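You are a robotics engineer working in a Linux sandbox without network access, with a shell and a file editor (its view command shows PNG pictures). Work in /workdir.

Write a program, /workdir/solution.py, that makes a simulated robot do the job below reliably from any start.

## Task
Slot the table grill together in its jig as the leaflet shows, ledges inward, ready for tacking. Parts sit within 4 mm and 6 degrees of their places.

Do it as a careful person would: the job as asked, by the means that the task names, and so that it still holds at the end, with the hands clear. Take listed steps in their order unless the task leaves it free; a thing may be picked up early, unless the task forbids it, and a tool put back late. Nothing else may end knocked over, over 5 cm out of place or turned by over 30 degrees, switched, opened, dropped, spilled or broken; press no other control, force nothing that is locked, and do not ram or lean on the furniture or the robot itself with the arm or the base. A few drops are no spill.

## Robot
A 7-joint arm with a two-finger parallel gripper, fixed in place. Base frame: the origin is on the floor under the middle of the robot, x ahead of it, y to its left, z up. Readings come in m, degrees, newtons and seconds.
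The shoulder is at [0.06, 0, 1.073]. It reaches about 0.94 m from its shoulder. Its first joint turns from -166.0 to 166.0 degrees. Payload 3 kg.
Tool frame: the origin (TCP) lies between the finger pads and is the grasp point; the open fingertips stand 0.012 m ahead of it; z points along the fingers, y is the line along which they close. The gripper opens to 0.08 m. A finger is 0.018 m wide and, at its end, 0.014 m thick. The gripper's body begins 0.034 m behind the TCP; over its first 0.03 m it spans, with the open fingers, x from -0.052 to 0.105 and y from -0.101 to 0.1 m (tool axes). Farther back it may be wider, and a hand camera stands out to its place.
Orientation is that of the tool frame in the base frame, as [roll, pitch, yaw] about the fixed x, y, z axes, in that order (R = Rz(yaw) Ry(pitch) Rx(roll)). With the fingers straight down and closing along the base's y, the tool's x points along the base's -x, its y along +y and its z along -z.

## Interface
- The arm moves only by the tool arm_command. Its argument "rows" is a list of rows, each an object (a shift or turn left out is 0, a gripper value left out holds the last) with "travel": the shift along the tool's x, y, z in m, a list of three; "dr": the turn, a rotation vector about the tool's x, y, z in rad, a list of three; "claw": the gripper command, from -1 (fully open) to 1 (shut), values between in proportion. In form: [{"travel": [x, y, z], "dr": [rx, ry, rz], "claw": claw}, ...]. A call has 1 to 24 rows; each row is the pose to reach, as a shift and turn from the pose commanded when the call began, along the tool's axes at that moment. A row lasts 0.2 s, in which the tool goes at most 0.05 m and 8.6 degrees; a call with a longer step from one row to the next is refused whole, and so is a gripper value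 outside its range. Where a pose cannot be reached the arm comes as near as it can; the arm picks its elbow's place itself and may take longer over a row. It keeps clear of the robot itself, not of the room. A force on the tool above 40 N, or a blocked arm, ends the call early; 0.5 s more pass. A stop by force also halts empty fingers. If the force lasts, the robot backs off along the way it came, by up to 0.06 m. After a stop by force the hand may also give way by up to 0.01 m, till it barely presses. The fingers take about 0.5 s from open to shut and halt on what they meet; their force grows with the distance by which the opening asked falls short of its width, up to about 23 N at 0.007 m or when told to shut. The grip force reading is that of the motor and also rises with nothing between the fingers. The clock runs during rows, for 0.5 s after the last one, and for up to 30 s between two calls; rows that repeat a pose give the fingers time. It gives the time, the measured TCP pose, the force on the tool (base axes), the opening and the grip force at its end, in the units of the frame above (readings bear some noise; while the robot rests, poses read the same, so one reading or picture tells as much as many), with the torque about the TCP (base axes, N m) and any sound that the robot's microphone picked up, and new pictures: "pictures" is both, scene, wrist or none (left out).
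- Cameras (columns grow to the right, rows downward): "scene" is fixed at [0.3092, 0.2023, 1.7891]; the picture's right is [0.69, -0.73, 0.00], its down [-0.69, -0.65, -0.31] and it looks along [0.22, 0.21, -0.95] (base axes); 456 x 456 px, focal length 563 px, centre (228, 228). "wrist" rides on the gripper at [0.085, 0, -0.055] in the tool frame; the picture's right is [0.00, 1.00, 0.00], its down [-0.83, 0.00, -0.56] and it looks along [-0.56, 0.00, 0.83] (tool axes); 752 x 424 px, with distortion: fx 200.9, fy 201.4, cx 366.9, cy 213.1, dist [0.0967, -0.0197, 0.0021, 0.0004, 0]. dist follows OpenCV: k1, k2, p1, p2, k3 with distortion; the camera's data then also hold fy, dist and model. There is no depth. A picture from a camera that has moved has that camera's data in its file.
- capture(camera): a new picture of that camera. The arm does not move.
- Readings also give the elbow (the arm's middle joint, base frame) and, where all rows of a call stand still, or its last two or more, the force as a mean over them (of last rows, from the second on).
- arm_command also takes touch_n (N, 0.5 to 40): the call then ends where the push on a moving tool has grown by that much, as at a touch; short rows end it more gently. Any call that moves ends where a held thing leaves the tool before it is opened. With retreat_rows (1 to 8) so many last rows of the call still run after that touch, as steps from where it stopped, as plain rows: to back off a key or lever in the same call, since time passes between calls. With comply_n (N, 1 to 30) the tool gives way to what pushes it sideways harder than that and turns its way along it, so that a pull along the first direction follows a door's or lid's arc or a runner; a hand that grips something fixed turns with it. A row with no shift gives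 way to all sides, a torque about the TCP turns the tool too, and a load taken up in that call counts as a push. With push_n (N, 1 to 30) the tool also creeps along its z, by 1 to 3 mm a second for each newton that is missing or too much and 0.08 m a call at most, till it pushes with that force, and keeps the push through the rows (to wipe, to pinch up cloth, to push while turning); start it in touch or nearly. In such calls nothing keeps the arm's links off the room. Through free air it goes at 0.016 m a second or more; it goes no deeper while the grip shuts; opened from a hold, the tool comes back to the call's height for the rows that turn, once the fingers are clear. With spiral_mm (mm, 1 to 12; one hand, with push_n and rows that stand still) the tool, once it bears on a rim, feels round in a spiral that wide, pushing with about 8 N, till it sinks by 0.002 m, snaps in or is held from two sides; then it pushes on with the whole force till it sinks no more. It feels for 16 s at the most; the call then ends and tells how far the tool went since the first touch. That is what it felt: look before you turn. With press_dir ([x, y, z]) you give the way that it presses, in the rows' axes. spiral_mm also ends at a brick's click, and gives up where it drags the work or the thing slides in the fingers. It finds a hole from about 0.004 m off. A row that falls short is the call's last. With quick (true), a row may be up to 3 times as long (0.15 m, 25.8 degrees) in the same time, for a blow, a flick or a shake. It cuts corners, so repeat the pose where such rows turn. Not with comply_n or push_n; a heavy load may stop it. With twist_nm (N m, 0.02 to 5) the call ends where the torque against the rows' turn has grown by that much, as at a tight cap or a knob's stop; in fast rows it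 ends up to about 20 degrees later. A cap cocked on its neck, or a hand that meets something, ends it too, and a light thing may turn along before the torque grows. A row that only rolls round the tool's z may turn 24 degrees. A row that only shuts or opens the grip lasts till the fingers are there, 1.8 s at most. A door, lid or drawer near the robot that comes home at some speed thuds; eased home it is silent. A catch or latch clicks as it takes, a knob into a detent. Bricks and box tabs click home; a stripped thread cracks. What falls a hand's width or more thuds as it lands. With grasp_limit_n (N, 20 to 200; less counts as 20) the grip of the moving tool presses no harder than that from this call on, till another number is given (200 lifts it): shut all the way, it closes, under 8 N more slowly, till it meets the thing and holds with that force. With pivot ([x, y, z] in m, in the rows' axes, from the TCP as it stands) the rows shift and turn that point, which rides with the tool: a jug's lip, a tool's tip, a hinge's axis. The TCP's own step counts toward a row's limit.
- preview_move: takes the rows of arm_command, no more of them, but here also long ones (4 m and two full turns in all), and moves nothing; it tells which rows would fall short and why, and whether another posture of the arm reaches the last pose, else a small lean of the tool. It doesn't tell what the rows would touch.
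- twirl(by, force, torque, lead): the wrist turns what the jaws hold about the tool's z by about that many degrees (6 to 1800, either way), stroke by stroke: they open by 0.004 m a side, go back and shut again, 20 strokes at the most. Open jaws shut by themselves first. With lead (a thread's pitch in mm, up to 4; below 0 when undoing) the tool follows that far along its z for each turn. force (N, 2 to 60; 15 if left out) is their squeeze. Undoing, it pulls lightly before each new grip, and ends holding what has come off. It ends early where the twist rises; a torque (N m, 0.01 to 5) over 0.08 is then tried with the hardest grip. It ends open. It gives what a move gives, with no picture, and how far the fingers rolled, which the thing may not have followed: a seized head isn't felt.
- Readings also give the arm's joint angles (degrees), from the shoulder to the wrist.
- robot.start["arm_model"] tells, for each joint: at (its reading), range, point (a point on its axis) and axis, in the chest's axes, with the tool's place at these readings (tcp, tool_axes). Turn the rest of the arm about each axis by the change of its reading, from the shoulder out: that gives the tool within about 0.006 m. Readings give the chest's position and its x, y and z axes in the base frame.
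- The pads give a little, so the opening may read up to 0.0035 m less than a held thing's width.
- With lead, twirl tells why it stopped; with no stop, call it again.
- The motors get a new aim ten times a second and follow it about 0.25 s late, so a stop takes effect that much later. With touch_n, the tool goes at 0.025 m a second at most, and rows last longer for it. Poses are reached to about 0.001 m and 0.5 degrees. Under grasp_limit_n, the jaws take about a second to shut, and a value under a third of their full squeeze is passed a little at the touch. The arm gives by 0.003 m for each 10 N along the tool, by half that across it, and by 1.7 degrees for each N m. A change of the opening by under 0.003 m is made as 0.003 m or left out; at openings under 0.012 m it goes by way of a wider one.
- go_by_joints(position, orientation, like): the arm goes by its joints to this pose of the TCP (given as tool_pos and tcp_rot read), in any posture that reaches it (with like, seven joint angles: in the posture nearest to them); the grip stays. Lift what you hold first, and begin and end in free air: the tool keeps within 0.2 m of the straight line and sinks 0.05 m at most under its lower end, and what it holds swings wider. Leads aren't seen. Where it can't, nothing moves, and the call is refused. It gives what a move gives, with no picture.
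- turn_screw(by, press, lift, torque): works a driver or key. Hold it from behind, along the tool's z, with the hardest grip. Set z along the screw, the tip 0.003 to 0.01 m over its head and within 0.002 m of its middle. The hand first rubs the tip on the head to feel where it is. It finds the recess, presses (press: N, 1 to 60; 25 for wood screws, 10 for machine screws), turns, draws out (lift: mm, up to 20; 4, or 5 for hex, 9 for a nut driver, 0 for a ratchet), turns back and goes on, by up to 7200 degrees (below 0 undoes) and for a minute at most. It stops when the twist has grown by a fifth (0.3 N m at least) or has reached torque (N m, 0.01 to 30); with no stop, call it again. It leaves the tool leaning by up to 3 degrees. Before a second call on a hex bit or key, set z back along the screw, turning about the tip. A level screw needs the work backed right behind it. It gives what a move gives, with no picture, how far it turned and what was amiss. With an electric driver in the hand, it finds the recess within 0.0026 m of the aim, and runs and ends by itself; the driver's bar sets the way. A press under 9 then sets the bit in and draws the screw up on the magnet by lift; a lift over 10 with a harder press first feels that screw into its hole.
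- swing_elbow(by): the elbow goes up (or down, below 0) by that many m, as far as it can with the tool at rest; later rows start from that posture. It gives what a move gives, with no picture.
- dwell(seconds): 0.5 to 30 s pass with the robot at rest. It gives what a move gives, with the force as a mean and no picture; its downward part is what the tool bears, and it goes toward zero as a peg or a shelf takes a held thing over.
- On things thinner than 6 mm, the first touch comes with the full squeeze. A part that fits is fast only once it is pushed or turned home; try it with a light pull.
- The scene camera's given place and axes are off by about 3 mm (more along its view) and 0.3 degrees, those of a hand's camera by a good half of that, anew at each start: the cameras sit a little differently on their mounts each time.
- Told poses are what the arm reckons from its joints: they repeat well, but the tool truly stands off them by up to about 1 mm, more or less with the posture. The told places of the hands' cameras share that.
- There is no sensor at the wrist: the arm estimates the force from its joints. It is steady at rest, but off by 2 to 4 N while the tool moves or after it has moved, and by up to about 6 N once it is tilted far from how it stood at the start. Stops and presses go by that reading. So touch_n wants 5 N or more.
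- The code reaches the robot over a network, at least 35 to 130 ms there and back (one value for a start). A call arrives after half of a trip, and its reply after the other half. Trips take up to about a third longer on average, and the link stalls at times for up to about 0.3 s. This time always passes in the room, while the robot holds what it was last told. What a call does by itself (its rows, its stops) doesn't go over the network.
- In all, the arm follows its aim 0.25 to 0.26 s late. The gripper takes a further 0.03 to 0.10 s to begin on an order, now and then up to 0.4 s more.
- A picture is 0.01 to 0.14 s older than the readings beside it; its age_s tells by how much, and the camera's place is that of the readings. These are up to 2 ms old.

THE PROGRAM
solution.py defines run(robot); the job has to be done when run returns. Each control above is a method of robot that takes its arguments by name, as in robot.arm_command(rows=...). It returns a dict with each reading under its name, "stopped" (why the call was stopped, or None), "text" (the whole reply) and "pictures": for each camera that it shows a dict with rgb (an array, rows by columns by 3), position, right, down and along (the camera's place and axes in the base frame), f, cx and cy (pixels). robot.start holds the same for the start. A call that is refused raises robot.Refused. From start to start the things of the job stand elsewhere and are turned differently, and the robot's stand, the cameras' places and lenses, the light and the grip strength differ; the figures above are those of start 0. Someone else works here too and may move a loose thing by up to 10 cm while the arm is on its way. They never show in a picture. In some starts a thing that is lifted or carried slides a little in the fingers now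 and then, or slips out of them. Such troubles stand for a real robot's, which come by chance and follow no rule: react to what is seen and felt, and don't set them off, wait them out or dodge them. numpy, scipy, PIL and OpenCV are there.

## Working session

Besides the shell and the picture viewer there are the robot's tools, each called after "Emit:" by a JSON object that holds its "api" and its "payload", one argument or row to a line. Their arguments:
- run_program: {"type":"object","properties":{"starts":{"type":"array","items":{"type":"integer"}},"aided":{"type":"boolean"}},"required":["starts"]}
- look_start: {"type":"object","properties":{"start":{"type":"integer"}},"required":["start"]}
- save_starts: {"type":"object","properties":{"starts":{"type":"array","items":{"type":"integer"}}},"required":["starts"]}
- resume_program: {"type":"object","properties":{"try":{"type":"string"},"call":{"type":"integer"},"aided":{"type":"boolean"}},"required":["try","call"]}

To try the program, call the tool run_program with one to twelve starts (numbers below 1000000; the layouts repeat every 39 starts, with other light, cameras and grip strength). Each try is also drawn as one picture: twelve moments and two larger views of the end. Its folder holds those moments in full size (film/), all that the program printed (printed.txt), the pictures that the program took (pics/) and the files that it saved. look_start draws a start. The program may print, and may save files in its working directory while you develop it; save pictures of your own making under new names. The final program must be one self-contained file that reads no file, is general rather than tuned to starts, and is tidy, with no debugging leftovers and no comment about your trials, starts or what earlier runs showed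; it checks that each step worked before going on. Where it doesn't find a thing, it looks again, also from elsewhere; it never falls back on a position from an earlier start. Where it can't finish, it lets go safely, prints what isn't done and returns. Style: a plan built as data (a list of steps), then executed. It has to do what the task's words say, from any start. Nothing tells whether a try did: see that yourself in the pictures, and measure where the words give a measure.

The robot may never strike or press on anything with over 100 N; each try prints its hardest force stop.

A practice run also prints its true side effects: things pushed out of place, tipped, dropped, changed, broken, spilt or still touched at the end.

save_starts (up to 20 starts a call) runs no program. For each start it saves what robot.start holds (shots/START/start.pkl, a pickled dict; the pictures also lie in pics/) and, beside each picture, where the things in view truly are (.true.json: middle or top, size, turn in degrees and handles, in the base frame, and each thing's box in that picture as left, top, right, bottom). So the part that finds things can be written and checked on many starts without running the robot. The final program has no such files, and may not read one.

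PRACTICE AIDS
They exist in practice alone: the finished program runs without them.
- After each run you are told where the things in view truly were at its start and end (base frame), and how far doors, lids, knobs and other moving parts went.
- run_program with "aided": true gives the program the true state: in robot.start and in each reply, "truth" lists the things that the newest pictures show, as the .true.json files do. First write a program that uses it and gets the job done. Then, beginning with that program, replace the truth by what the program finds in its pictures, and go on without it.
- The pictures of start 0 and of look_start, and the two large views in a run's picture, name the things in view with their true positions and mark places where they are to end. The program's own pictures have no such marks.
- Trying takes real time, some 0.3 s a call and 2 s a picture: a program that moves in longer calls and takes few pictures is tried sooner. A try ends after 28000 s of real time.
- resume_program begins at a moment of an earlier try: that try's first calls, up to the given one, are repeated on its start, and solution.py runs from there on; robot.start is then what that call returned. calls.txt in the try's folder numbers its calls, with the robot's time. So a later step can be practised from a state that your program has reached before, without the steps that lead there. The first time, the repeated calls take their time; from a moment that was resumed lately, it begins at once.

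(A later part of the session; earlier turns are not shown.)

```bash
cd /workdir; cat src/60_job.py | head -420
```

```text
# ---------------------------------------------------------------- the job

CLEAR_HEIGHT = 135
JIG_VIEWS = [(0, 0, 200), (-90, 28, 170), (-90, 0, 150), (0, 0, 150), (90, 0, 150), (90, 28, 170), (180, 0, 150)]
BENCH_VIEWS = [(60, 60), (60, -130), (30, -290), (-30, -420), (-140, -330), (-150, -90), (-150, 160), (-10, 260)]
FRONT_VIEWS = [(-110, 60), (-110, -200)]
JIG_AREA = np.array([[(-92, -100, 0), (92, 100, 200)]])
BENCH_AREA = (-10, -90), (290, 460)


def squared(relative):
    """A part's pose in the tool frame once the pads have closed flat on it."""
    y = np.array([0, np.sign(relative[1, 1]), 0])
    x = unit(relative[:3, 0] * (1, 0, 1))
    axes = np.c_[x, y, np.cross(x, y)]
    return placed(-axes @ (inv(relative)[:3, 3] * (1, 0, 1)), axes)


def dipped(T, shift, height, tilt=0):
    """The pose T moved to the left, with its left end so much higher and its right end higher still by tilt."""
    return pose(T[:3, 3] + (0, shift, height + tilt / 2), roll=-np.degrees(tilt / 160)) @ placed((0, 0, 0), T[:3, :3])


def upright(part):
    return part.pose[2, 2] > 0.99


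def on_jig(part):
    return box_distance(part.cloud, JIG_AREA) < 0


class Job:
    def __init__(self, robot, places):
        self.arm, self.places = Arm(robot), places
        self.fixtures, self.loose, self.fitted = [Thing(JIG, np.eye(4))], [], {}
        self.views, self.bench = [], None
        self.clutter = self.first_clutter = np.zeros((0, 3))
        self.held, self.lost, self.failed_grasps = None, [], []
        self.measured = self.surveyed = self.cleared = self.checked = False

    # -------- what stands where

    @property
    def things(self):
        return [*self.fixtures, *self.fitted.values(), *self.loose]

    def room(self, *without):
        return Room([thing for thing in self.things if thing not in without], self.clutter)

    def parts(self, shape):
        return [part for part in self.loose if part.shape is shape]

    def racks(self, shape):
        return [thing for thing in self.fixtures if thing.shape is shape]

    def wanted(self, shape):
        return sum(place.shape is shape and place not in self.fitted for place in self.places)

    def spot_jig(self):
        """Look for the jig with both cameras, turning the arm aside between looks."""
        arm = self.arm
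        for bearing in (None, 70, -30, 20, -80, 120):
            if bearing is not None:
                arm.move(pose(SHOULDER * (1, 1, 0), bearing) @ hand((400, 0, BENCH_HEIGHT + 350)))
            for look in (arm.overview, arm.look):
                guess = guess_jig(look())
                if guess is not None:
                    return guess
        raise Trouble('the jig was not found')

    def measure_jig(self):
        """Set the bench frame on the jig and calibrate the hand camera by it."""
        arm = self.arm
        arm.frame = np.eye(4)
        arm.frame = self.spot_jig()
        arm.move(hand((-60, 0, 300)), gap=80)
        views = []
        for yaw, pitch, height in JIG_VIEWS:
            if arm.reaches(hand((0, 0, height), yaw, pitch)):
                arm.move(hand((0, 0, height), yaw, pitch))
                views.append(arm.look())
        steps = lattice(span(16, 2), span(16, 2), rz=span(6, 1.5))
        jig, mount = calibrate(views, search(views, Thing(JIG, np.eye(4)), steps)[0].pose)
        if jig.score < 0.35:
            raise Trouble('the jig could not be measured')
        arm.frame, arm.mount = arm.frame @ jig.pose, mount
        for view in views:
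            view.camera, view.tool = inv(jig.pose) @ view.camera, inv(jig.pose) @ view.tool
        self.views, self.measured = views, True

    def look_down(self, spots, height=190, yaw=0):
        """Pictures from over these spots, or from as near to them as the arm can come."""
        views, room = [], self.room()
        for spot in spots:
            outward = unit(np.subtract(spot, self.arm.shoulder[:2]))
            poses = (hand((*(spot - back * outward), height), yaw, pitch)
                     for back in (0, 30, -30, 60, -60, 90, 120) for pitch in (10, 0, -10))
            T = next((T for T in poses if self.can_look_from(T, room)), None)
            if T is not None:
                self.travel(T, 80)
                views.append(self.arm.look())
        return views

    def can_look_from(self, T, room):
        on_bench = self.bench is None or depth_in(self.bench, T[:2, 3]) > -45
        return on_bench and self.arm.reaches(T) and room.for_hand(T) > 12

    def survey(self):
        """Look the whole bench over, most closely where a part was lost, and note what stands on it."""
        self.check_grill()
        spots = BENCH_VIEWS + ([] if self.views else [(-40, 60), (-40, -80)])
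        ring = [part.at[:2] + way for part in self.lost for way in ((-60, 0), (10, 75), (80, 0), (10, -75))]
        views = self.views + self.look_down(ring, 165) + self.look_down(spots) + self.look_down(FRONT_VIEWS, yaw=135)
        self.views = []
        self.take_stock(views)
        self.surveyed = True

    def take_stock(self, views):
        before, self.loose = self.loose, []
        if not self.racks(PLATE_RACK):
            self.fixtures += Map(views, *BENCH_AREA).find(PLATE_RACK)[:1]
        for shapes in (PLATES, (ROD, HANDLE, CHARCOAL)):
            bench = Map(views, *BENCH_AREA, self.things)
            for shape in filter(self.wanted, shapes):
                self.loose += apart(bench.find(shape), self.things)[:self.wanted(shape)]
        if not self.racks(ROD_RACK):
            self.fixtures += bench.find(ROD_RACK)[:1]
        for shape in KINDS:
            self.seek_strays(views, shape, [part for part in before if part.shape is shape])
        self.lost = [part for part in self.lost if len(self.parts(part.shape)) < self.wanted(part.shape)]
        self.bench = bench.bench()
        self.clutter = Map(views, *BENCH_AREA, self.things, ()).clutter(self.bench, ALL_LEVELS)
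        if not len(self.first_clutter):
            self.first_clutter = self.clutter

    def seek_strays(self, views, shape, before):
        """Search in all poses for the parts of a shape that were lost, or that are no longer as they were."""
        def among(part, parts):
            return any(norm(part.at - other.at) < 8 for other in parts)

        hints = [part for part in self.lost + before if part.shape is shape and not among(part, self.parts(shape))]
        hints += [part for part in self.lost if part.shape is shape and part not in hints]
        found = [part for part in self.parts(shape) if hints and not among(part, before)]
        self.loose = [part for part in self.loose if part not in found]
        count = self.wanted(shape) - len(self.parts(shape))
        for area in [(part.at[:2], (200, 200)) for part in hints[:2]] + [BENCH_AREA]:
            if count > (len(found) if area is BENCH_AREA else 0):
                found = apart(found + strays(views, shape, *area, self.things, self.first_clutter), self.things)
        self.loose += found[:count]

    def viewpoint(self, thing, aside, room, height=CLEAR_HEIGHT + 10):
        """A tool pose from which the camera sees the whole thing, so far aside of its long axis."""
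        outward = unit((thing.at - self.arm.shoulder) * (1, 1, 0))
        spot = thing.at * (1, 1, 0) + aside * unit(np.cross((0, 0, 1), thing.pose[:3, 0]))
        along, now = heading(thing.pose[:3, 0]), lean_and_yaw(self.arm.aim)[1]
        options = []
        for yaw, back, pitch, rise in itertools.product((along, along + 180, 0, 180), (0, 40, 80, 120, -50, -100),
                                                        (0, -15, 20), (0, 45)):
            T = hand(spot - back * outward + (0, 0, height + rise), yaw, pitch)
            seen = apply(inv(T @ MOUNT), thing.cloud[::40])
            down = seen[:, 1] / seen[:, 2]
            turn = abs(lean_and_yaw(self.arm.frame @ T)[1] - now)
            cost = abs(back) / 40 + abs(pitch) / 15 + rise / 30 + turn / 200 + 6 * np.mean((down < -0.95) | (down > 0.3))
            options.append((cost, T))
        for _, T in sorted(options, key=lambda option: option[0]):
            if self.can_look_from(T, room):
                return T
        raise Trouble('there is no place to look from')

    def look_at(self, thing, asides=(55, -55), **options):
        room, views = self.room(), []
        for aside in asides:
            self.travel(self.viewpoint(thing, aside, room, **options), 80)
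            views.append(self.arm.look())
        return views

    def locate(self, part):
        """Look at a loose part from close by and put its pose right."""
        for _ in range(3):
            views = self.look_at(part, height=max(CLEAR_HEIGHT + 10, part.cloud[:, 2].max() + 55))
            others = [thing for thing in self.things if thing is not part]
            near = Map(views, part.at[:2], (190, 190),
                       [thing for thing in others if thing not in self.loose or thing.shape in PLATES])
            found = near.find(part.shape)
            if not (upright(part) and any(norm(new.at - part.at) < 8 for new in found)):
                found.append(settle_anyhow(views, part, others))
            found = apart(found, others)
            if not found:
                break
            new = min(found, key=lambda thing: norm(thing.at - part.at))
            moved, part.pose = norm(new.at - part.at), new.pose
            if moved < 30:
                fresh = Map(views, part.at[:2], (110, 110), self.things, ()).clutter(self.bench, LOW_LEVELS)
                kept = (abs(self.clutter[:, :2] - part.at[:2]) > 108).any(1) | (self.clutter[:, 2] > 25)
                self.clutter = np.vstack([self.clutter[kept], fresh])
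                return
        self.surveyed = False
        raise Trouble(f'the {KINDS[part.shape].name} is not where it was')

    def inspect(self, place, views):
        """Fit a part at its place; it counts as fitted only if it is seen to sit there."""
        self.fitted.pop(place, None)
        others = self.things
        if place.shape is ROD:
            seen = trace_rod(views, place.pose, [thing for thing in others if thing.shape in (ROD, HANDLE)], 0)
        else:
            steps = lattice(span(6, 1.5), span(4.5, 1.5), span(4, 2), rx=span(3, 1.5) if place.shape is END else (0,))
            seen = best_fit(views, [place] + search(views, place, steps, others), (3, 3, 3, 3, 2, 2), others)
        miss = offset(place.pose, seen.pose)
        if seen.score > (0.5 if place.shape is ROD else 0.2) and norm(miss[:3]) < 3.2 and norm(miss[3:]) < 5:
            self.fitted[place] = seen
        return seen

    # -------- moving about

    def raised(self, T, height):
        """The pose T at this height, moved away from the robot where the arm cannot fold so far."""
        T = shifted(T, z=height - T[2, 3])
        outward = unit((T[:3, 3] - self.arm.shoulder)[:2])
        while self.arm.stretch(T) < NEAREST:
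            T = shifted(T, *4 * outward)
        return T

    def route(self, stops, room):
        """A path by way of these poses that passes over all things: low with a part in hand, else high."""
        arm, boxes = self.arm, [*HAND_BOXES, FINGER_BOX]
        if self.held:
            boxes.append(np.array([self.held.cloud.min(0), self.held.cloud.max(0)]))
        poses = stops[:1] + [T for A, B in zip(stops, stops[1:]) for T in arm.path(A, B, 32)]
        needs = np.array([max(room.headroom(T, boxes), T[2, 3], 0 if self.held else CLEAR_HEIGHT) for T in poses])
        needs = np.minimum(np.maximum.accumulate(needs), np.maximum.accumulate(needs[::-1])[::-1])
        apart = abs(np.arange(len(needs)) - np.arange(len(needs))[:, None])
        poses = [self.raised(T, z) for T, z in zip(poses, (needs - 30 * np.maximum(apart - 1, 0)).max(1))]
        corners = [stops[0], self.raised(stops[0], min(stops[0][2, 3] + 25, poses[0][2, 3])), *poses, stops[-1]]
        return [T for i, (A, B) in enumerate(zip(corners, corners[1:])) if norm(offset(A, B)) > 0.5
                for T in arm.path(A, B, 48 if 1 < i <= len(poses) else 30 if i else 13)] or stops[-1:]

    def travel(self, T, gap=None):
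        """Go to T over the top of everything, and by way of the front where something tall is in the way."""
        arm, room = self.arm, self.room()
        if not self.held and arm.tool[2, 3] < CLEAR_HEIGHT - 10:
            arm.move(self.raised(arm.commanded, CLEAR_HEIGHT))
        if not self.held:
            arm.raise_elbow()
        ends = [arm.commanded, T]
        for radius in (None, 520, 400):
            front = [shifted(P, *unit((P[:3, 3] - arm.shoulder)[:2]) * radius + (arm.shoulder - P[:3, 3])[:2])
                     for P in ends if radius]
            path = self.route([ends[0], *front, T], room)
            if all(room.for_hand(P) > min(6, room.for_hand(ends[0]), room.for_hand(T)) - 1 for P in path):
                break
        arm.go(path, gap)

    def tool_for(self, T):
        """The tool pose that brings the held part to the pose T."""
        return T @ inv(self.held.pose)

    def fit_cost(self, room, T, opening):
        """How tight it is for the hand to put a part down or pick it up at the tool pose T."""
        cost = room.tightness(T, opening)
        possible = (cost < np.inf and all(self.arm.reaches(shifted(T, z=z)) for z in (0, 40))
                    and room.for_points(self.arm.forearm(T), 99) > FOREARM_RADIUS)
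        return cost if possible else np.inf

    def best_turn(self, room, target, relative):
        """Of the poses that the target stands for, the one easiest for a part so held, and its cost."""
        kind = KINDS[target.shape]
        poses = [target.pose @ pose(yaw=turn) for turn in kind.turns]
        costs = [self.fit_cost(room, T @ inv(relative), kind.width + 4)
                 + abs(heading((T @ inv(relative) @ DOWN)[:3, 0])) / 360 for T in poses]
        return poses[np.argmin(costs)], min(costs)

    def plan_grasp(self, part, room, target=None, limit=np.inf, stride=1):
        """The best grasp of a part and its cost; one that cannot take it straight to the target costs more."""
        best, least = None, limit
        for grasp in KINDS[part.shape].grasps[::stride]:
            if grasp.cost >= least:
                break
            T = part.pose @ grasp.pose
            cost = grasp.cost + self.fit_cost(room, T, grasp.opening)
            cost += sum(4 * (norm(miss[:3]) < 25) + (norm(miss) < 10) for miss in (offset(T, F) for F in self.failed_grasps))
            if target and cost < least:
                cost += min(self.best_turn(room, target, squared(inv(grasp.pose)))[1] / 4, 8)
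            if cost < least:
                best, least = grasp, cost
        return best, least

    def pick(self, part, grasp):
        """Close the fingers on a part; for a rod that lies flat they go down till they touch."""
        arm, kind = self.arm, KINDS[part.shape]
        T = part.pose @ grasp.pose
        self.travel(shifted(T, z=kind.slide + 22), grasp.opening)
        trim = arm.trim(shifted(T, z=kind.slide + 22))
        deeper = 2 if part.shape is ROD and (T @ (0, 0, FINGERTIP, 1))[2] > part.at[2] - 5 else 0
        self.failed_grasps.append(T)
        if arm.feel(shifted(T, *trim - (0, 0, deeper)), 5, 6) and arm.tool[2, 3] > T[2, 3] + 2.5:
            raise Trouble(f'the fingers met something on the way to the {kind.name}')
        pressed = (arm.tool - arm.commanded)[2, 3] - (-trim[2])
        if deeper and pressed > 0.4:
            arm.move(shifted(arm.commanded, z=pressed + 0.5))
        arm.grip(0)
        if abs(arm.gap - kind.width) > 2.2:
            arm.grip(max(grasp.opening, arm.gap + 6))
            raise Trouble(f'the fingers missed the {kind.name}')
        self.failed_grasps.pop()
        arm.holding, self.checked = True, False
        self.held = Thing(part.shape, squared(inv(arm.tool) @ part.pose))
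        self.loose.remove(part)

    def read_grip(self):
        """See how the held part sits between the pads, for it may have slid."""
        view, shape = self.arm.look(), self.held.shape
        seen, pads = Thing(shape, view.tool @ self.held.pose), inv(self.held.pose)[:3, 3]
        slides = np.arange(-KINDS[shape].slide, 2, 0.5)
        if shape is ROD:
            seen.pose = centre_rod([view], seen.pose)
        elif shape in PLATES:
            step = search_edge_on(view, seen, lattice(span(8, 0.5), z=slides, ry=span(12, 0.5)), pads)
            if abs(step).max() > 2.2:
                seen.pose = seen.pose @ pose(pads) @ nudge(step) @ pose(-pads)
        else:
            guesses = search([view], seen, lattice(span(6, 1), z=slides[::2], ry=span(18, 1.5)), keep=3, pivot=pads)
            seen = best_fit([view], [seen, *guesses], (2, 0.4, 2, 0.5, 2, 0.5))
        self.held = Thing(shape, inv(view.tool) @ seen.pose, seen.score)

    def hover(self, target, entry):
        """Bring the held part over a target and read the grip; gives the pose to lower it to, or None."""
        room = self.room()
        T, cost = self.best_turn(room, target, self.held.pose)
        if cost < np.inf:
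            self.travel(self.tool_for(shifted(T, z=entry + 5 + KINDS[target.shape].slide)))
            self.read_grip()
            if self.fit_cost(room, self.tool_for(T), KINDS[target.shape].width + 4) < np.inf:
                return T
        return None

    def feel_to(self, T, trim, step=3):
        """Move the held part to T as far as it goes; gives the height by which it stays above."""
        self.arm.feel(shifted(self.tool_for(T), *trim), step)
        return (self.arm.tool @ self.held.pose)[2, 3] - T[2, 3]

    def line_up(self, T):
        self.arm.move(self.tool_for(T), step=12)
        return self.arm.trim(self.tool_for(T), self.held.at)

    def lower(self, T, trim, past=0):
        """Lower the held part to T, trying a little to each side where it catches."""
        for dx, dy in ((0, 0), (0, 1), (0, -1), (1, 0), (-1, 0), (1, 1), (-1, -1), (1, -1), (-1, 1)):
            aside = trim + 1.4 * T[:3, :2] @ (dx, dy) * (1, 1, 0)
            if dx or dy:
                self.arm.move(shifted(self.arm.commanded, z=3))
                self.arm.move(shifted(self.tool_for(T), *aside[:2], (self.arm.commanded - self.tool_for(T))[2, 3]))
            if self.feel_to(shifted(T, z=-past), aside) - past < (4.5 if self.held.shape is ROD else 2):
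                return
        raise Trouble(f'the {KINDS[self.held.shape].name} would not go down')

    def mesh_side_plate(self, T):
        """Start a side plate's slots on the end plates, which may lean: one first, then drawn over to the other."""
        left, right = (apply(seen.pose, (0, 0, 70))[1] - place.at[1] for place, seen in
                       sorted(self.fitted.items(), key=lambda item: -item[0].at[1]) if place.shape is END)
        drop = 9 if abs(left - right) > 2 else 0
        if not drop:
            left = right = (left + right) / 2
        trim = self.line_up(dipped(T, left, 70, drop))
        self.lower(dipped(T, left, 24, drop), trim)
        if drop:
            across = right + 0.6 * np.sign(left - right)
            self.feel_to(dipped(T, across, 24, drop), trim, 2)
            self.lower(dipped(T, across, 24), trim)
        self.feel_to(dipped(T, 0, 22), trim, 2)
        self.fitted.update({place: place for place in self.fitted if place.shape is END})
        return trim

    def dip_charcoal_plate(self, T):
        """Bring the charcoal plate in past the rim one end after the other, for the grill may lean a little."""
        trim = self.line_up(dipped(T, -4, 65, 26))
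        self.lower(dipped(T, -4, 48, 26), trim)
        self.feel_to(dipped(T, 2.5, 46, 26), trim, 2)
        self.lower(dipped(T, 2.5, 27, 26), trim)
        self.feel_to(dipped(T, 0, 24), trim)
        return trim

    def release(self):
        arm, width = self.arm, KINDS[self.held.shape].width
        arm.holding, self.held = False, None
        arm.grip(max(14, width + 5))
        arm.move(shifted(arm.commanded, z=35), step=10)

    def put(self, target, entry, lead_in=None):
        """Put the held part at the target; tells whether it could be taken there as it is held."""
        for tries_left in (2, 1, 0):
            T = self.hover(target, entry)
            if T is None:
                return False
            try:
                self.lower(T, lead_in(T) if lead_in else self.line_up(shifted(T, z=entry + 5)), 2)
                break
            except Trouble:
                if not (tries_left and self.arm.holding):
                    raise
        self.release()
        return True

    def resting_places(self, shape, room):
        """Places to lay a part aside, the handiest first."""
        if shape is ROD:
            notches = [rack.pose @ pose((0, y, 20)) for rack in self.racks(ROD_RACK) for y in span(80, 40)]
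            for T, x in itertools.product(sorted(notches, key=lambda T: abs(norm(T[:2, 3]) - 250)), (0, 13, -13)):
                if room.for_part(Thing(shape, shifted(T, z=10) @ pose((x, 0, 0)))) > 4.5:
                    yield T @ pose((x, 0, 0))
        elif shape in PLATES:
            for T in (T for rack in self.racks(PLATE_RACK) for T in slits(rack)):
                if room.for_part(Thing(shape, shifted(T, z=30))) > 6:
                    yield T
            return
        spots = itertools.product(np.arange(-220, 120, 20), np.arange(-340, 320, 20), (0, 90, 180, 270))
        spots = [Thing(shape, pose((x, y, 5 if shape is ROD else 0), yaw))
                 for x, y, yaw in sorted(spots, key=lambda spot: np.hypot(spot[0] + 160, spot[1]))
                 if shape is HANDLE or yaw < 180]
        later = self.later_room()
```

```bash
cd /workdir; sed -n 420,620p src/60_job.py; cat src/50_grasps.py
```

```text
        later = self.later_room()
        for margin, limit in ((20, 4), (8, 12)):
            for spot in spots:
                if (depth_in(self.bench, spot.cloud[::9, :2]).min() > margin + 5 and not on_jig(spot)
                        and room.for_part(spot) > margin and self.plan_grasp(spot, later, limit=limit)[0]):
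                    yield spot.pose

    def lay_aside(self):
        """Put the held part down where it is out of the way and easy to take up again."""
        shape = self.held.shape
        for T in self.resting_places(shape, self.room()):
            if self.put(Thing(shape, T), 22 if shape in PLATES else 8):
                self.loose.append(Thing(shape, T))
                return
        raise Trouble(f'there is no place to lay the {KINDS[shape].name} aside')

    def later_room(self, *without):
        """The room as it will be when the grill stands in the jig."""
        things = [thing for thing in self.things if thing.shape not in PLATES and thing not in without]
        return Room(things + [place for place in self.places if place.shape in (*PLATES, ROD)], self.clutter)

    def plan_drag(self, rod, room, limit):
        """The cheapest way to draw a rod along its axis to where it is easier to grasp: a tool pose and a shift."""
        best, along = None, unit(rod.pose[:3, 0] * (1, 1, 0))
        holds = sorted(((abs(x) / 60 + abs(aside) / 4 + abs(pitch) / 10,
                         rod.pose @ hand((x, aside, 0), yaw, pitch) @ pose((0, 0, -5 - FINGERTIP)))
                        for x, aside, yaw, pitch in itertools.product(span(60, 30), span(4, 4), (0, 90, 180, 270),
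                                                                      span(20, 10))), key=lambda hold: hold[0])
        for way, sign in itertools.product((30, 50, 80, 120, 160), (1, -1)):
            goal = Thing(ROD, shifted(rod.pose, *sign * way * along))
            free = room.for_points(rod.at + np.outer(range(79, 75 + way, 2), sign * along)) > 3
            on_bench = depth_in(self.bench, goal.cloud[:, :2]).min() > 5
            grasp, grasping = self.plan_grasp(goal, room, None, min(limit - 4, 25) if free and on_bench else 0, 3)
            for cost, T in holds if grasp else ():
                cost += 3 + grasping + way / 50
                if cost < limit:
                    cost += max(self.fit_cost(room, shifted(T, *sign * k * along), 0) for k in np.linspace(0, way, 6)) / 2
                if cost < limit:
                    best, limit = (T, sign * way * along), cost
        return best

    def drag(self, rod, T, shift):
        """Press on a rod with the shut fingers and draw it along."""
        arm = self.arm
        self.travel(shifted(T, z=20), 0)
        trim = arm.trim(shifted(T, z=20))
        arm.feel(shifted(T, *trim), 3, 6)
        arm.follow(arm.path(arm.commanded, shifted(arm.commanded, *shift), 6), push_n=8)
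        arm.aim = arm.told
        arm.move(shifted(arm.commanded, z=30), step=10)
        rod.pose = shifted(rod.pose, *shift)

    def take(self, part, target=None):
        for may_drag in (part.shape is ROD, False):
            self.locate(part)
            room = self.room(part)
            grasp, cost = self.plan_grasp(part, room, target)
            dragging = may_drag and cost > 7 and self.plan_drag(part, room, self.plan_grasp(part, room)[1])
            if not dragging:
                break
            self.drag(part, *dragging)
        if grasp is None:
            self.surveyed = False
            raise Trouble(f'there is no room to grasp the {KINDS[part.shape].name}')
        self.pick(part, grasp)

    # -------- the steps

    def in_the_way(self, part):
        """Whether a part lies on the jig, or could hardly be grasped once the grill stands there."""
        if on_jig(part) or part.shape in PLATES:
            return on_jig(part)
        later = self.plan_grasp(part, self.later_room(part), limit=16)[1]
        return later >= 16 or later > 6 and self.plan_grasp(part, self.room(part), limit=later - 3)[0] is not None

    def clear_jig(self):
        for part in sorted(self.loose, key=lambda part: -part.at[2]):
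            if self.in_the_way(part):
                self.take(part)
                self.lay_aside()
        self.cleared = True

    def fit(self, place):
        """Take a part, set it in its place and see that it sits there."""
        shape, kind = place.shape, KINDS[place.shape]
        if not self.parts(shape):
            self.surveyed = False
            raise Trouble(f'no {kind.name} was found')
        on_top = sorted(filter(on_jig, self.loose), key=lambda part: -part.cloud[:, 2].mean())
        part = on_top[0] if on_top else min(self.parts(shape), key=lambda part: norm(part.at[:2]) / 500
                                            + self.plan_grasp(part, self.room(part), place, 20)[1])
        if part.shape is shape and norm(part.at - place.at) < 5 and self.check(place, part):
            return
        self.take(part, place if part.shape is shape else None)
        lead_in = {SIDE: self.mesh_side_plate, CHARCOAL: self.dip_charcoal_plate}.get(shape)
        if part.shape is shape and len(on_top) < 2 and self.put(place, kind.entry, lead_in):
            self.check(place)
        else:
            self.lay_aside()

    def check(self, place, part=None):
        """Look whether a part sits in its place; if not, it is noted as loose."""
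        self.loose = [other for other in self.loose if other is not part]
        inward, views = -np.sign(place.at[:2] @ place.pose[:2, 1] + 1e-6), []
        for asides in ([0], [25, -25]) if place.shape is ROD else ([45 * inward], [15 * inward, -30 * inward]):
            self.fitted[place] = place
            views += self.look_at(place, asides, height=170)
            seen = self.inspect(place, views)
            if place in self.fitted:
                return True
        self.loose.append(part or seen)
        return False

    def check_grill(self):
        """See that the parts that merely rest on the grill have kept their places."""
        places = [place for place in self.fitted if place.shape in (ROD, HANDLE)]
        views = self.look_at(Thing(CHARCOAL, pose((0, 0, 109))), (30, -30), height=175) if places else []
        for place in places:
            self.inspect(place, views)
            if place not in self.fitted:
                self.check(place)
        self.checked = True

    def note(self, trouble):
        """After a part has left the fingers or the hand has met something, nothing is known for sure."""
        if self.held and not self.arm.holding:
            self.lost.append(Thing(self.held.shape, self.arm.tool @ self.held.pose))
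            self.held = None
        if isinstance(trouble, (Slipped, Bumped)):
            self.surveyed = False

    def withdraw(self):
        """Set down what is still in the hand, and lift the hand clear."""
        arm = self.arm
        if self.held:
            arm.feel(shifted(arm.commanded, z=-(arm.tool @ self.held.pose)[2, 3]), 5)
            self.release()
        if self.measured:
            arm.move(self.raised(arm.commanded, max(arm.commanded[2, 3], 200)))


PLACES = [
    ('the right end plate', Thing(END, pose((0, -80, 8)))),
    ('the left end plate', Thing(END, pose((0, 80, 8), 180))),
    ('the far side plate', Thing(SIDE, pose((60, 0, 48), 90))),
    ('the near side plate', Thing(SIDE, pose((-60, 0, 48), 90))),
    ('the charcoal plate', Thing(CHARCOAL, pose((0, 0, 53), 90))),
    *((f'rod {i + 1}', Thing(ROD, pose((0, y, 109)))) for i, y in enumerate(span(56, 28))),
    ('the right handle', Thing(HANDLE, pose((0, -80, 89), -90))),
    ('the left handle', Thing(HANDLE, pose((0, 80, 89), 90))),
]


@dataclass(eq=False)
class Step:
    """Something to do whenever its goal does not hold, so many times at the most."""
    name: str
    action: Callable
    goal: Callable
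    tries: int


def fitting(name, place):
    return Step(f'fit {name}', lambda job: job.fit(place), lambda job: place in job.fitted, 9)


PLAN = [
    Step('find the jig', Job.measure_jig, lambda job: job.measured, 4),
    Step('empty the hand', Job.lay_aside, lambda job: not job.held, 8),
    Step('look the bench over', Job.survey, lambda job: job.surveyed, 14),
    Step('clear the jig', Job.clear_jig, lambda job: job.cleared, 9),
    *(fitting(name, place) for name, place in PLACES),
    Step('check the grill', Job.check_grill, lambda job: job.checked, 6),
]


def run(robot):
    job, tried = Job(robot, [place for _, place in PLACES]), Counter()
    while (left := [step for step in PLAN if not step.goal(job)]) and tried[left[0]] < left[0].tries:
        tried[left[0]] += 1
        try:
            left[0].action(job)
        except Trouble as trouble:
            print(f'{left[0].name}: {trouble}')
            job.note(trouble)
    with suppress(Trouble):
        job.withdraw()
    print('Not done: ' + ', '.join(step.name for step in left) if left else 'The grill is slotted together.')
# ---------------------------------------------------------------- grasps and the room for them

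FINGERTIP = 12.3
LOW_THINGS, TALL_THINGS = 29, 170
FINGER_BOX = np.array([(-11, -67, -34), (11, 67, FINGERTIP)])
HAND_BOXES = np.array([
    [(-21, -102, -75), (21, 102, -34)], [(-28, -102, -125), (28, 102, -75)],
    [(-55, -18, -82), (0, 18, -44)], [(72, -14, -84), (109, 14, -49)], [(0, -6, -102), (85, 6, -70)],
    [(-46, -92, -165), (46, 46, -110)], [(-60, -60, -300), (60, 60, -165)]], float)


@dataclass(eq=False)
class Grasp:
    """A tool pose in a part's frame, the opening to come with, and how awkward it is."""
    pose: np.ndarray
    opening: float
    cost: float


def grasps(x, z, openings, shifts=(0,), pitches=(0,), rolls=(0,), depths=(None,)):
    """Grasps about the point (x, z) of a part; a depth is how far the lowest finger corner goes below it."""
    found = []
    for opening, shift, pitch, roll, depth, yaw in itertools.product(openings, shifts, pitches, rolls, depths, (0, 180)):
        cost = (shift / 30) ** 2 + (pitch / 12) ** 2 + (roll / 4) ** 2 + (openings[0] - opening) / 6 + yaw / 1800
        back = 0
        if depth is not None:
            corner = 9 * abs(np.sin(np.radians(pitch))) + (opening / 2 + 14.5) * abs(np.sin(np.radians(roll)))
            back = FINGERTIP - (depth - corner) / np.cos(np.radians(pitch))
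            bite = FINGERTIP - back + 9 * abs(np.tan(np.radians(pitch)))
            cost += (depths[0] - depth) / 6 + max(0, 3.5 - bite) * 2 if bite > 1.2 else np.inf
        found.append(Grasp(hand((x + shift, 0, z), yaw, pitch, roll) @ pose((0, 0, -back)), opening, cost))
    return sorted((grasp for grasp in found if grasp.cost < np.inf), key=lambda grasp: grasp.cost)


@dataclass
class Kind:
    """What the hand needs to know of a part: entry is the height over its place at which it meets its guides."""
    name: str
    width: float
    entry: float
    slide: float
    turns: tuple
    grasps: list


KINDS = {
    END: Kind('end plate', 3, 14, 32, (0,), grasps(0, 84, (16, 12))),
    SIDE: Kind('side plate', 3, 65, 32, (0, 180), grasps(0, 44, (16, 12))),
    CHARCOAL: Kind('charcoal plate', 4, 60, 10, (0, 180), grasps(0, 30, (22, 14), span(12, 12), span(30, 10), span(20, 4))),
    ROD: Kind('rod', 9.2, 10, 8, (0, 180),
              grasps(0, 0, (22, 16), (*span(72, 12), 66, -66), span(40, 10), span(6, 3),
                     (11, 7, 4.4, 2.8))),
    HANDLE: Kind('handle', 25, 24, 10, (0,), grasps(19.5, 14.5, (40, 32), (0,), span(20, 10), span(8, 4))),
}


def box_distance(points, boxes):
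    return min(np.maximum(low - points, points - high).max(1).min(initial=99) for low, high in boxes)


def lowest(T, boxes):
    return (np.minimum(boxes[:, 0] * T[2, :3], boxes[:, 1] * T[2, :3]).sum(1) + T[2, 3]).min()


class Room:
    """The free space among things and clutter."""

    def __init__(self, things, clutter):
        self.points = np.vstack([clutter, *(thing.cloud for thing in things)])
        high = self.points[self.points[:, 2] > 18]
        self.high = high[np.unique(np.round(high / 5), axis=0, return_index=True)[1]]
        self.tree = cKDTree(self.points)

    def for_fingers(self, T, opening):
        """The clearance of the fingers, in which that under their tips counts fivefold."""
        half = opening / 2
        boxes = np.array([[(-9, -half - 14.5, -8), (9, half + 14.5, FINGERTIP)],
                          [(-10, -half - 20, -15), (10, half + 20, -8)],
                          [(-11, -half - 27, -34), (11, half + 27, -15)]])
        near = apply(inv(T), self.points[self.tree.query_ball_point(T[:3, 3], half + 48)])
        return min(box_distance(near * (1, 1, 5), boxes * (1, 1, 5)), 5 * lowest(T, boxes))

    def for_hand(self, T):
        near = (self.high - T[:3, 3]) @ T[:3, :3]
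        near = near[(near[:, 2] < -10) & (abs(near[:, 0] - 25) < 110) & (abs(near[:, 1]) < 125)]
        return min(box_distance(near, HAND_BOXES), lowest(T, HAND_BOXES), 22)

    def for_points(self, points, most=40):
        return self.tree.query(points, distance_upper_bound=most)[0].min()

    def for_part(self, thing):
        return self.for_points(thing.cloud[::3])

    def headroom(self, T, boxes, margin=13):
        """The height at which the tool lifts these boxes over all things here but the very tall."""
        upright = pose(T[:3, 3], heading(T[:3, 1]))
        corners = apply(inv(upright) @ T, [list(itertools.product(*box.T)) for box in boxes])
        low, high = corners.min(1), corners.max(1)
        points = self.high[(self.high[:, 2] > LOW_THINGS) & (self.high[:, 2] < TALL_THINGS)]
        flat = apply(inv(upright), points)[:, None, :2]
        under = ((flat > low[:, :2] - margin) & (flat < high[:, :2] + margin)).all(2)
        return (np.max(under * points[:, 2:], 0, initial=LOW_THINGS) - low[:, 2]).max() + margin

    def tightness(self, T, opening):
        """A cost that grows as the hand's clearances shrink; infinite where it does not fit."""
        fingers = self.for_fingers(T, opening)
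        body = self.for_hand(T) if fingers > 0.8 else 0
        return max(0, 5 - fingers) + max(0, 12 - body) / 2 if body > 1.5 else np.inf
```

```bash
cd /workdir; cat src/10_geometry.py src/40_arm.py
```

```text
"""Slot a table grill together in its jig.

Lengths are in mm, angles in degrees, poses are 4 x 4 matrices. The bench frame has its origin on
the bench under the middle of the jig, x away from the robot, y to the left and z up.
"""
import itertools
from collections import Counter
from collections.abc import Callable
from contextlib import suppress
from dataclasses import dataclass
from functools import cache, cached_property

import cv2
import numpy as np
from numpy.linalg import inv, norm
from scipy import ndimage
from scipy.spatial import cKDTree
from scipy.spatial.transform import Rotation


class Trouble(Exception):
    """A step did not go as planned."""


# ---------------------------------------------------------------- geometry

def placed(at, axes):
    T = np.eye(4)
    T[:3, :3], T[:3, 3] = axes, at
    return T


def pose(at=(0, 0, 0), yaw=0, pitch=0, roll=0):
    return placed(at, Rotation.from_euler('ZYX', [yaw, pitch, roll], degrees=True).as_matrix())


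def nudge(step):
    """The pose for a shift and a rotation vector."""
    return placed(step[:3], Rotation.from_rotvec(np.radians(step[3:])).as_matrix())


def offset(A, B):
    """Shift and rotation vector from A to B, in the axes of A."""
    T = inv(A) @ B
    return np.r_[T[:3, 3], np.degrees(Rotation.from_matrix(T[:3, :3]).as_rotvec())]


def apply(T, points):
    return np.asarray(points, float) @ T[:3, :3].T + T[:3, 3]


def shifted(T, x=0, y=0, z=0):
    return placed(T[:3, 3] + (x, y, z), T[:3, :3])


def heading(v):
    return np.degrees(np.arctan2(v[1], v[0]))


def unit(v):
    return v / np.maximum(norm(v, axis=-1, keepdims=True), 1e-12)


def span(half, step):
    count = int(round(half / step))
    return np.arange(-count, count + 1) * step


def lattice(x=(0,), y=(0,), z=(0,), rx=(0,), ry=(0,), rz=(0,)):
    return np.array(list(itertools.product(x, y, z, rx, ry, rz)), float)


DOWN = np.diag([-1., 1., -1., 1.])


def hand(at, yaw=0, pitch=0, roll=0):
    """A tool pose with the fingers down, leant about the tool's own axes."""
    return pose(at, yaw) @ DOWN @ pose(pitch=pitch, roll=roll)


def lifted(flat, plane, level):
    """Points of a plane ('yz', 'xz' or 'xy') at a level along the third axis."""
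    return np.insert(np.array(flat, float), ('yz', 'xz', 'xy').index(plane), level, 1)


def triangulate(polygon):
    def area(a, b, c):
        (ax, ay), (bx, by), (cx, cy) = polygon[a], polygon[b], polygon[c]
        return (bx - ax) * (cy - ay) - (by - ay) * (cx - ax)

    left, triangles = list(range(len(polygon))), []
    while len(left) > 2:
        for a, b, c in zip(left[-1:] + left, left, left[1:] + left[:1]):
            if area(a, b, c) > 0 and all(min(area(a, b, m), area(b, c, m), area(c, a, m)) < 0
                                         for m in left if m not in (a, b, c)):
                break
        triangles.append([a, b, c])
        left.remove(b)
    return triangles


class Shape:
    """A solid of prisms and cylinders: edges to match in pictures, faces that hide and collide."""

    def __init__(self, creases=False):
        self.edges, self.faces, self.cylinders, self.creases = [], [], [], creases

    def prism(self, polygon, plane, limits, sharp=True):
        """Each edge is kept as its two ends and the normals of the two faces that meet in it."""
        polygon = np.array(polygon, float)
        if cv2.contourArea(polygon.astype(np.float32), True) < 0:
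            polygon = polygon[::-1]
        low, high = (lifted(polygon, plane, level) for level in sorted(limits))
        walls = lifted(unit(polygon - np.roll(polygon, 1, 0))[:, ::-1] * (1, -1), plane, 0)
        top = unit(high[0] - low[0])
        for i in range(len(polygon)):
            self.faces += [(low[i - 1], low[i], high[i]), (low[i - 1], high[i], high[i - 1])]
            if sharp:
                self.edges += [(low[i - 1], low[i], walls[i], -top), (high[i - 1], high[i], walls[i], top),
                               (low[i - 1], high[i - 1], walls[i - 1], walls[i])]
        for corners in triangulate(polygon):
            self.faces += [low[corners], high[corners]]
        return self

    def box(self, x, y, z, sharp=True):
        return self.prism([(x[0], y[0]), (x[1], y[0]), (x[1], y[1]), (x[0], y[1])], 'xy', z, sharp)

    def ring(self, centre, radius, plane, level, facing=1):
        """A round edge on a face that looks along the plane's axis (facing 1) or against it (-1)."""
        turn = np.linspace(0, 2 * np.pi, 13)
        spokes = np.c_[np.cos(turn), np.sin(turn)]
        points, walls = lifted(centre + 1.02 * abs(radius) * spokes, plane, level), lifted(spokes, plane, 0)
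        top = lifted([(0, 0)], plane, facing)[0]
        self.edges += [(points[i], points[i + 1], (walls[i] + walls[i + 1]) * radius, top) for i in range(12)]
        return self

    def cylinder(self, centre, radius, plane, limits):
        turn = np.arange(12) * np.pi / 6
        self.prism(centre + 0.97 * radius * np.c_[np.cos(turn), np.sin(turn)], plane, limits, False)
        self.cylinders.append((*(lifted([centre], plane, level)[0] for level in limits), radius))
        return self

    @cached_property
    def edge_table(self):
        return np.array(self.edges)

    def lines(self, eye):
        """The outlines as they are seen from the eye, and the creases if they show on this shape."""
        edges = self.edge_table
        facing = (np.sum((eye - edges[:, :1]) * edges[:, 2:], 2) > 0).sum(1)
        lines = list(edges[(facing == 1) | (facing == 2) & self.creases, :2])
        for a, b, radius in self.cylinders:
            axis = unit(b - a)
            away = eye - a - (eye - a) @ axis * axis
            cos = min(radius / norm(away), 1)
            for side in (1, -1):
                out = radius * (cos * unit(away) + side * np.sqrt(1 - cos ** 2) * np.cross(axis, unit(away)))
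                lines.append((a + out, b + out))
        return np.array(lines)

    @cached_property
    def mesh(self):
        return np.array(self.faces)

    @cached_property
    def cloud(self):
        """Points spread over the surface, at most a few mm apart."""
        points = []
        for face in self.mesh:
            count = int(norm(face - np.roll(face, 1, 0), axis=1).max() / 2.5) + 2
            a, b = np.triu_indices(count)
            points.append(np.c_[a, b - a, count - 1 - b] / (count - 1) @ face)
        points = np.vstack(points)
        points = points[np.argsort(-norm(points - points.mean(0), axis=1))]
        return points[np.unique(np.round(points / 2.5), axis=0, return_index=True)[1]]

    @cached_property
    def middle(self):
        return self.cloud.mean(0)


@dataclass(eq=False)
class Thing:
    shape: Shape
    pose: np.ndarray
    score: float = 0.

    @property
    def at(self):
        return self.pose[:3, 3]

    @property
    def mesh(self):
        return apply(self.pose, self.shape.mesh)

    @property
    def cloud(self):
        return apply(self.pose, self.shape.cloud)


# ---------------------------------------------------------------- the drawings

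SLITS = (-68.5, -25.5, 25.5, 68.5)


def mirrored(half):
    return half + [(-x, z) for x, z in half[::-1]]


def draw_jig():
    shape = Shape().box((-95, 95), (-115, 115), (0, 8))
    for x, y in itertools.product((1, -1), (80, -80)):
        for side in (1, -1):
            jaw = [(14, 8), (1.75, 8), (1.75, 19), (3.75, 22), (14, 22)]
            shape.prism([(y + side * a, z) for a, z in jaw], 'yz', (x * 52.4, x * 78.4))
        stop = [(87.9, 8), (78.4, 8), (78.4, 19), (80.4, 22), (87.9, 22)]
        shape.prism([(x * a, z) for a, z in stop], 'xz', (y - 14, y + 14))
        shape.box((x * 77, x * 89), (y / 2 - 6, y / 2 + 6), (8, 14), False)
    return shape


def draw_end_plate():
    half = [(30, 28), (46, 0), (75.5, 0), (78, 2.5), (78, 105), (63.8, 105), (61.8, 102), (61.8, 70),
            (58.2, 70), (58.2, 102), (56.2, 105), (17, 105), (15.5, 103.5), (15.5, 95)]
    return Shape(creases=True).prism(mirrored(half), 'xz', (-1.5, 1.5)).box((-35, 35), (1.5, 13.5), (42, 45))


def draw_side_plate():
    half = [(76.2, 0), (78.2, 3), (78.2, 30), (81.8, 30), (81.8, 3), (83.8, 0), (96, 0), (100, 4), (100, 65)]
    notch = [(6.4, 65), (5.4, 63), (5.4, 56)]
    half += [(at + x, z) for at in (56, 28) for x, z in mirrored(notch)] + notch
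    return Shape(creases=True).prism(mirrored(half), 'xz', (-1.5, 1.5))


def draw_charcoal_plate():
    shape = Shape().box((-76.3, 76.3), (-56.3, 56.3), (0, 3))
    for x, y in itertools.product(span(59.1, 19.7), (-39.6, -19.8, 19.8, 39.6)):
        shape.ring((x, y), -4.2, 'xy', 3)
    return shape.prism(mirrored([(28, 3), (23, 28)]), 'xz', (-2, 2))


def draw_rod():
    shape = Shape().cylinder((0, 0), 5, 'yz', (-75, 75))
    return shape.ring((0, 0), 4.6, 'yz', -75, -1).ring((0, 0), 4.6, 'yz', 75)


def draw_handle():
    shape = Shape(creases=True).prism(mirrored([(1.75, 14), (1.75, 2), (3.25, 0), (6, 0), (6, 24)]), 'xz', (-15, 15))
    shape.cylinder((44, 11), 11, 'xz', (-35, 35))
    for side in (1, -1):
        shape.cylinder((side * 10, 12), 2.5, 'yz', (6, 33)).ring((44, 11), 10, 'xz', side * 35, side)
    return shape


def draw_plate_rack():
    slit = [(-3.6, 28), (-1.9, 25), (-1.9, 6), (1.9, 6), (1.9, 25), (3.6, 28)]
    rail = [(-82.5, 0), (-82.5, 28)] + [(at + y, z) for at in SLITS for y, z in slit] + [(82.5, 28), (82.5, 0)]
    shape = Shape(creases=True).prism(rail, 'yz', (50, 70)).prism(rail, 'yz', (-70, -50))
    return shape.box((-50, 50), (-56, -42), (0, 5)).box((-50, 50), (42, 56), (0, 5))


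def draw_rod_rack():
    notches = [(at + y, z) for at in span(80, 40) for y, z in ((-6.5, 20), (-6.5, 15), (6.5, 15), (6.5, 20))]
    rail = [(-91.5, 0), (-91.5, 20)] + notches + [(91.5, 20), (91.5, 0)]
    return Shape().prism(rail, 'yz', (49, 61)).prism(rail, 'yz', (-61, -49)).box((-49, 49), (-10, 10), (0, 8))


def draw_fingers(gap):
    shape = Shape()
    finger = [(-1, 13), (16, 13), (17, -8), (32, -24), (34, -40), (10, -40), (7, -12), (-1, -12)]
    for side in (1, -1):
        shape.prism([(side * (gap / 2 + y), z) for y, z in finger], 'yz', (-11, 11), False)
    return shape


JIG, PLATE_RACK, ROD_RACK = draw_jig(), draw_plate_rack(), draw_rod_rack()
END, SIDE, CHARCOAL = draw_end_plate(), draw_side_plate(), draw_charcoal_plate()
ROD, HANDLE = draw_rod(), draw_handle()
FIXTURES, PLATES = (JIG, PLATE_RACK, ROD_RACK), (END, SIDE)


# ---------------------------------------------------------------- the arm

SHOULDER = np.array([60., 0, 1073])
NEAREST, FARTHEST = 218, 708
FOREARM_RADIUS = 68


class Slipped(Trouble):
    """The held part has left the fingers."""


class Bumped(Trouble):
    """The hand has met something where the way seemed free."""


def lean_and_yaw(T):
    """A base frame tool pose as its lean from the vertical and its yaw within the last joint's range."""
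    axis = np.cross([0, 0, -1.], T[:3, 2])
    lean = unit(axis) * np.arctan2(norm(axis), -T[2, 2])
    upright = Rotation.from_rotvec(-lean).as_matrix() @ (T @ DOWN)[:3, :3]
    bearing = heading(T[:3, 3] - SHOULDER)
    return lean, bearing + (heading(upright[:, 0]) - bearing + 135) % 360 - 135


class Arm:
    """The robot, moved and read in the frame of the bench."""

    def __init__(self, robot):
        self.robot, self.reading = robot, robot.start
        self.frame, self.mount = np.eye(4), MOUNT
        self.aim, self.holding = self.told, False

    @property
    def told(self):
        return pose(np.array(self.reading['tool_pos']) * 1000, *self.reading['tcp_rot'][::-1])

    @property
    def tool(self):
        return inv(self.frame) @ self.told

    @property
    def commanded(self):
        return inv(self.frame) @ self.aim

    @property
    def lag(self):
        return norm(offset(self.aim, self.told)[:3])

    @property
    def gap(self):
        return self.reading['finger_gap'] * 1000

    @property
    def shoulder(self):
        return apply(inv(self.frame), SHOULDER)

    def wrist(self, T):
        """Where the wrist's middle stands for this tool pose."""
        flange = T[:3, 3] - 207 * T[:3, 2] - self.shoulder
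        return self.shoulder + flange - 88 * unit(flange - flange @ T[:3, 2] * T[:3, 2])

    def stretch(self, T):
        return norm(self.wrist(T) - self.shoulder)

    def forearm(self, T):
        """The middles of balls that enclose the wrist and the end of the forearm."""
        inward = unit(self.shoulder - self.wrist(T))
        across = unit(np.cross(inward, T[:3, 2]))
        return self.wrist(T) + [a * inward + b * across for a in (0, 80) for b in (-80, 0, 80)]

    def reaches(self, T):
        roll = lean_and_yaw(self.frame @ T)[1] - heading((self.frame @ T)[:3, 3] - SHOULDER)
        return NEAREST < self.stretch(T) < FARTHEST and -112 < roll < 202

    def path(self, A, B, step=40):
        """The poses on the straight way from A to B, one for each row."""
        start, goal = self.frame @ A, self.frame @ B
        (lean, yaw), (end_lean, end_yaw) = lean_and_yaw(start), lean_and_yaw(goal)
        way = goal[:3, 3] - start[:3, 3]
        count = int(max(norm(way) / step, (abs(end_yaw - yaw) + np.degrees(norm(end_lean - lean))) / 7.5)) + 1
        shares = np.cumsum(np.r_[0.4, np.ones(count), 0.4] if count > 2 else np.ones(count))
        return [inv(self.frame) @ nudge(np.r_[start[:3, 3] + k * way, np.degrees(lean + k * (end_lean - lean))])
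                @ hand((0, 0, 0), yaw + k * (end_yaw - yaw)) for k in shares / shares[-1]]

    def command(self, rows, **options):
        try:
            self.reading = self.robot.arm_command(rows=rows, **options)
        except self.robot.Refused as refusal:
            raise Trouble(f'a move was refused: {refusal}')

    def check_hold(self):
        if self.holding and (self.gap < 1.5 or 'left the tool' in (self.reading['stopped'] or '')):
            self.holding = False
            raise Slipped('the part slipped out of the fingers')

    def follow(self, path, gap=None, **options):
        """Send the rows of a path; tells whether the robot stopped on the way."""
        grip = {} if gap is None else {'claw': 1 - gap / 40}
        for first in range(0, len(path), 24):
            steps = [offset(self.commanded, stop) for stop in path[first:first + 24]]
            rows = [{'travel': (s[:3] / 1000).tolist(), 'dr': np.radians(s[3:]).tolist(), **grip} for s in steps]
            self.command(rows, **options)
            stopped = self.reading['stopped']
            self.aim = self.told if stopped else self.aim @ nudge(steps[-1])
            self.check_hold()
            if stopped or self.lag > 8:
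                return bool(stopped)
        return False

    def go(self, path, gap=None):
        """Follow a path through free air."""
        for allowed in (2.5, 6):
            if self.follow(path, gap):
                raise Bumped(f'the arm was stopped ({self.reading["stopped"]})')
            if self.lag < allowed:
                return
            if norm(self.reading['wrist_force']) > 8:
                raise Bumped('the hand met something')
            if norm((self.tool - path[-1])[:3, 3]) > 15:
                break
            self.aim = self.told
            path = self.path(self.commanded, path[-1])
        self.aim = self.told
        raise Trouble('the arm does not reach that far')

    def move(self, T, step=40, gap=None):
        self.go(self.path(self.commanded, T, step), gap)

    def feel(self, T, step=3, touch=7):
        """Go slowly to T or till the hand meets something; tells whether it did."""
        return self.follow(self.path(self.commanded, T, step), touch_n=touch) or self.lag > 4

    def trim(self, T, point=(0, 0, 0)):
        """Correct the tool till a point of it stands as it would at T; gives the shift that takes."""
        for _ in range(3):
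            miss = apply(T, point) - apply(self.tool, point)
            if norm(miss * (1, 1, 0.6)) < 0.75:
                break
            self.move(shifted(self.commanded, *np.clip(0.8 * miss, -3, 3)))
        return (self.commanded - T)[:3, 3]

    def raise_elbow(self):
        """Bring the elbow back up where it has wandered to one side."""
        elbow = np.array(self.reading['elbow']) * 1000 - SHOULDER
        wrist = apply(self.told, (0, 0, -207)) - SHOULDER
        if abs(elbow @ unit(np.cross(wrist, (0, 0, 1)))) > 90:
            self.reading = self.robot.swing_elbow(by=0.3)
            self.check_hold()

    def grip(self, gap):
        self.command([{'claw': 1 - gap / 40}] * 2)

    def look(self):
        """A picture of the hand camera, with the arm at rest."""
        self.command([{}], pictures='wrist')
        self.check_hold()
        picture = self.reading['pictures']['wrist']
        tool = inv(self.frame) @ placed(self.told[:3, 3], camera_axes(picture) @ MOUNT[:3, :3].T)
        return View(picture, tool @ self.mount, tool, self.gap)

    def overview(self):
        picture = self.robot.capture(camera='scene')['pictures']['scene']
        return View(picture, inv(self.frame) @ placed(np.array(picture['position']) * 1000, camera_axes(picture)))
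```

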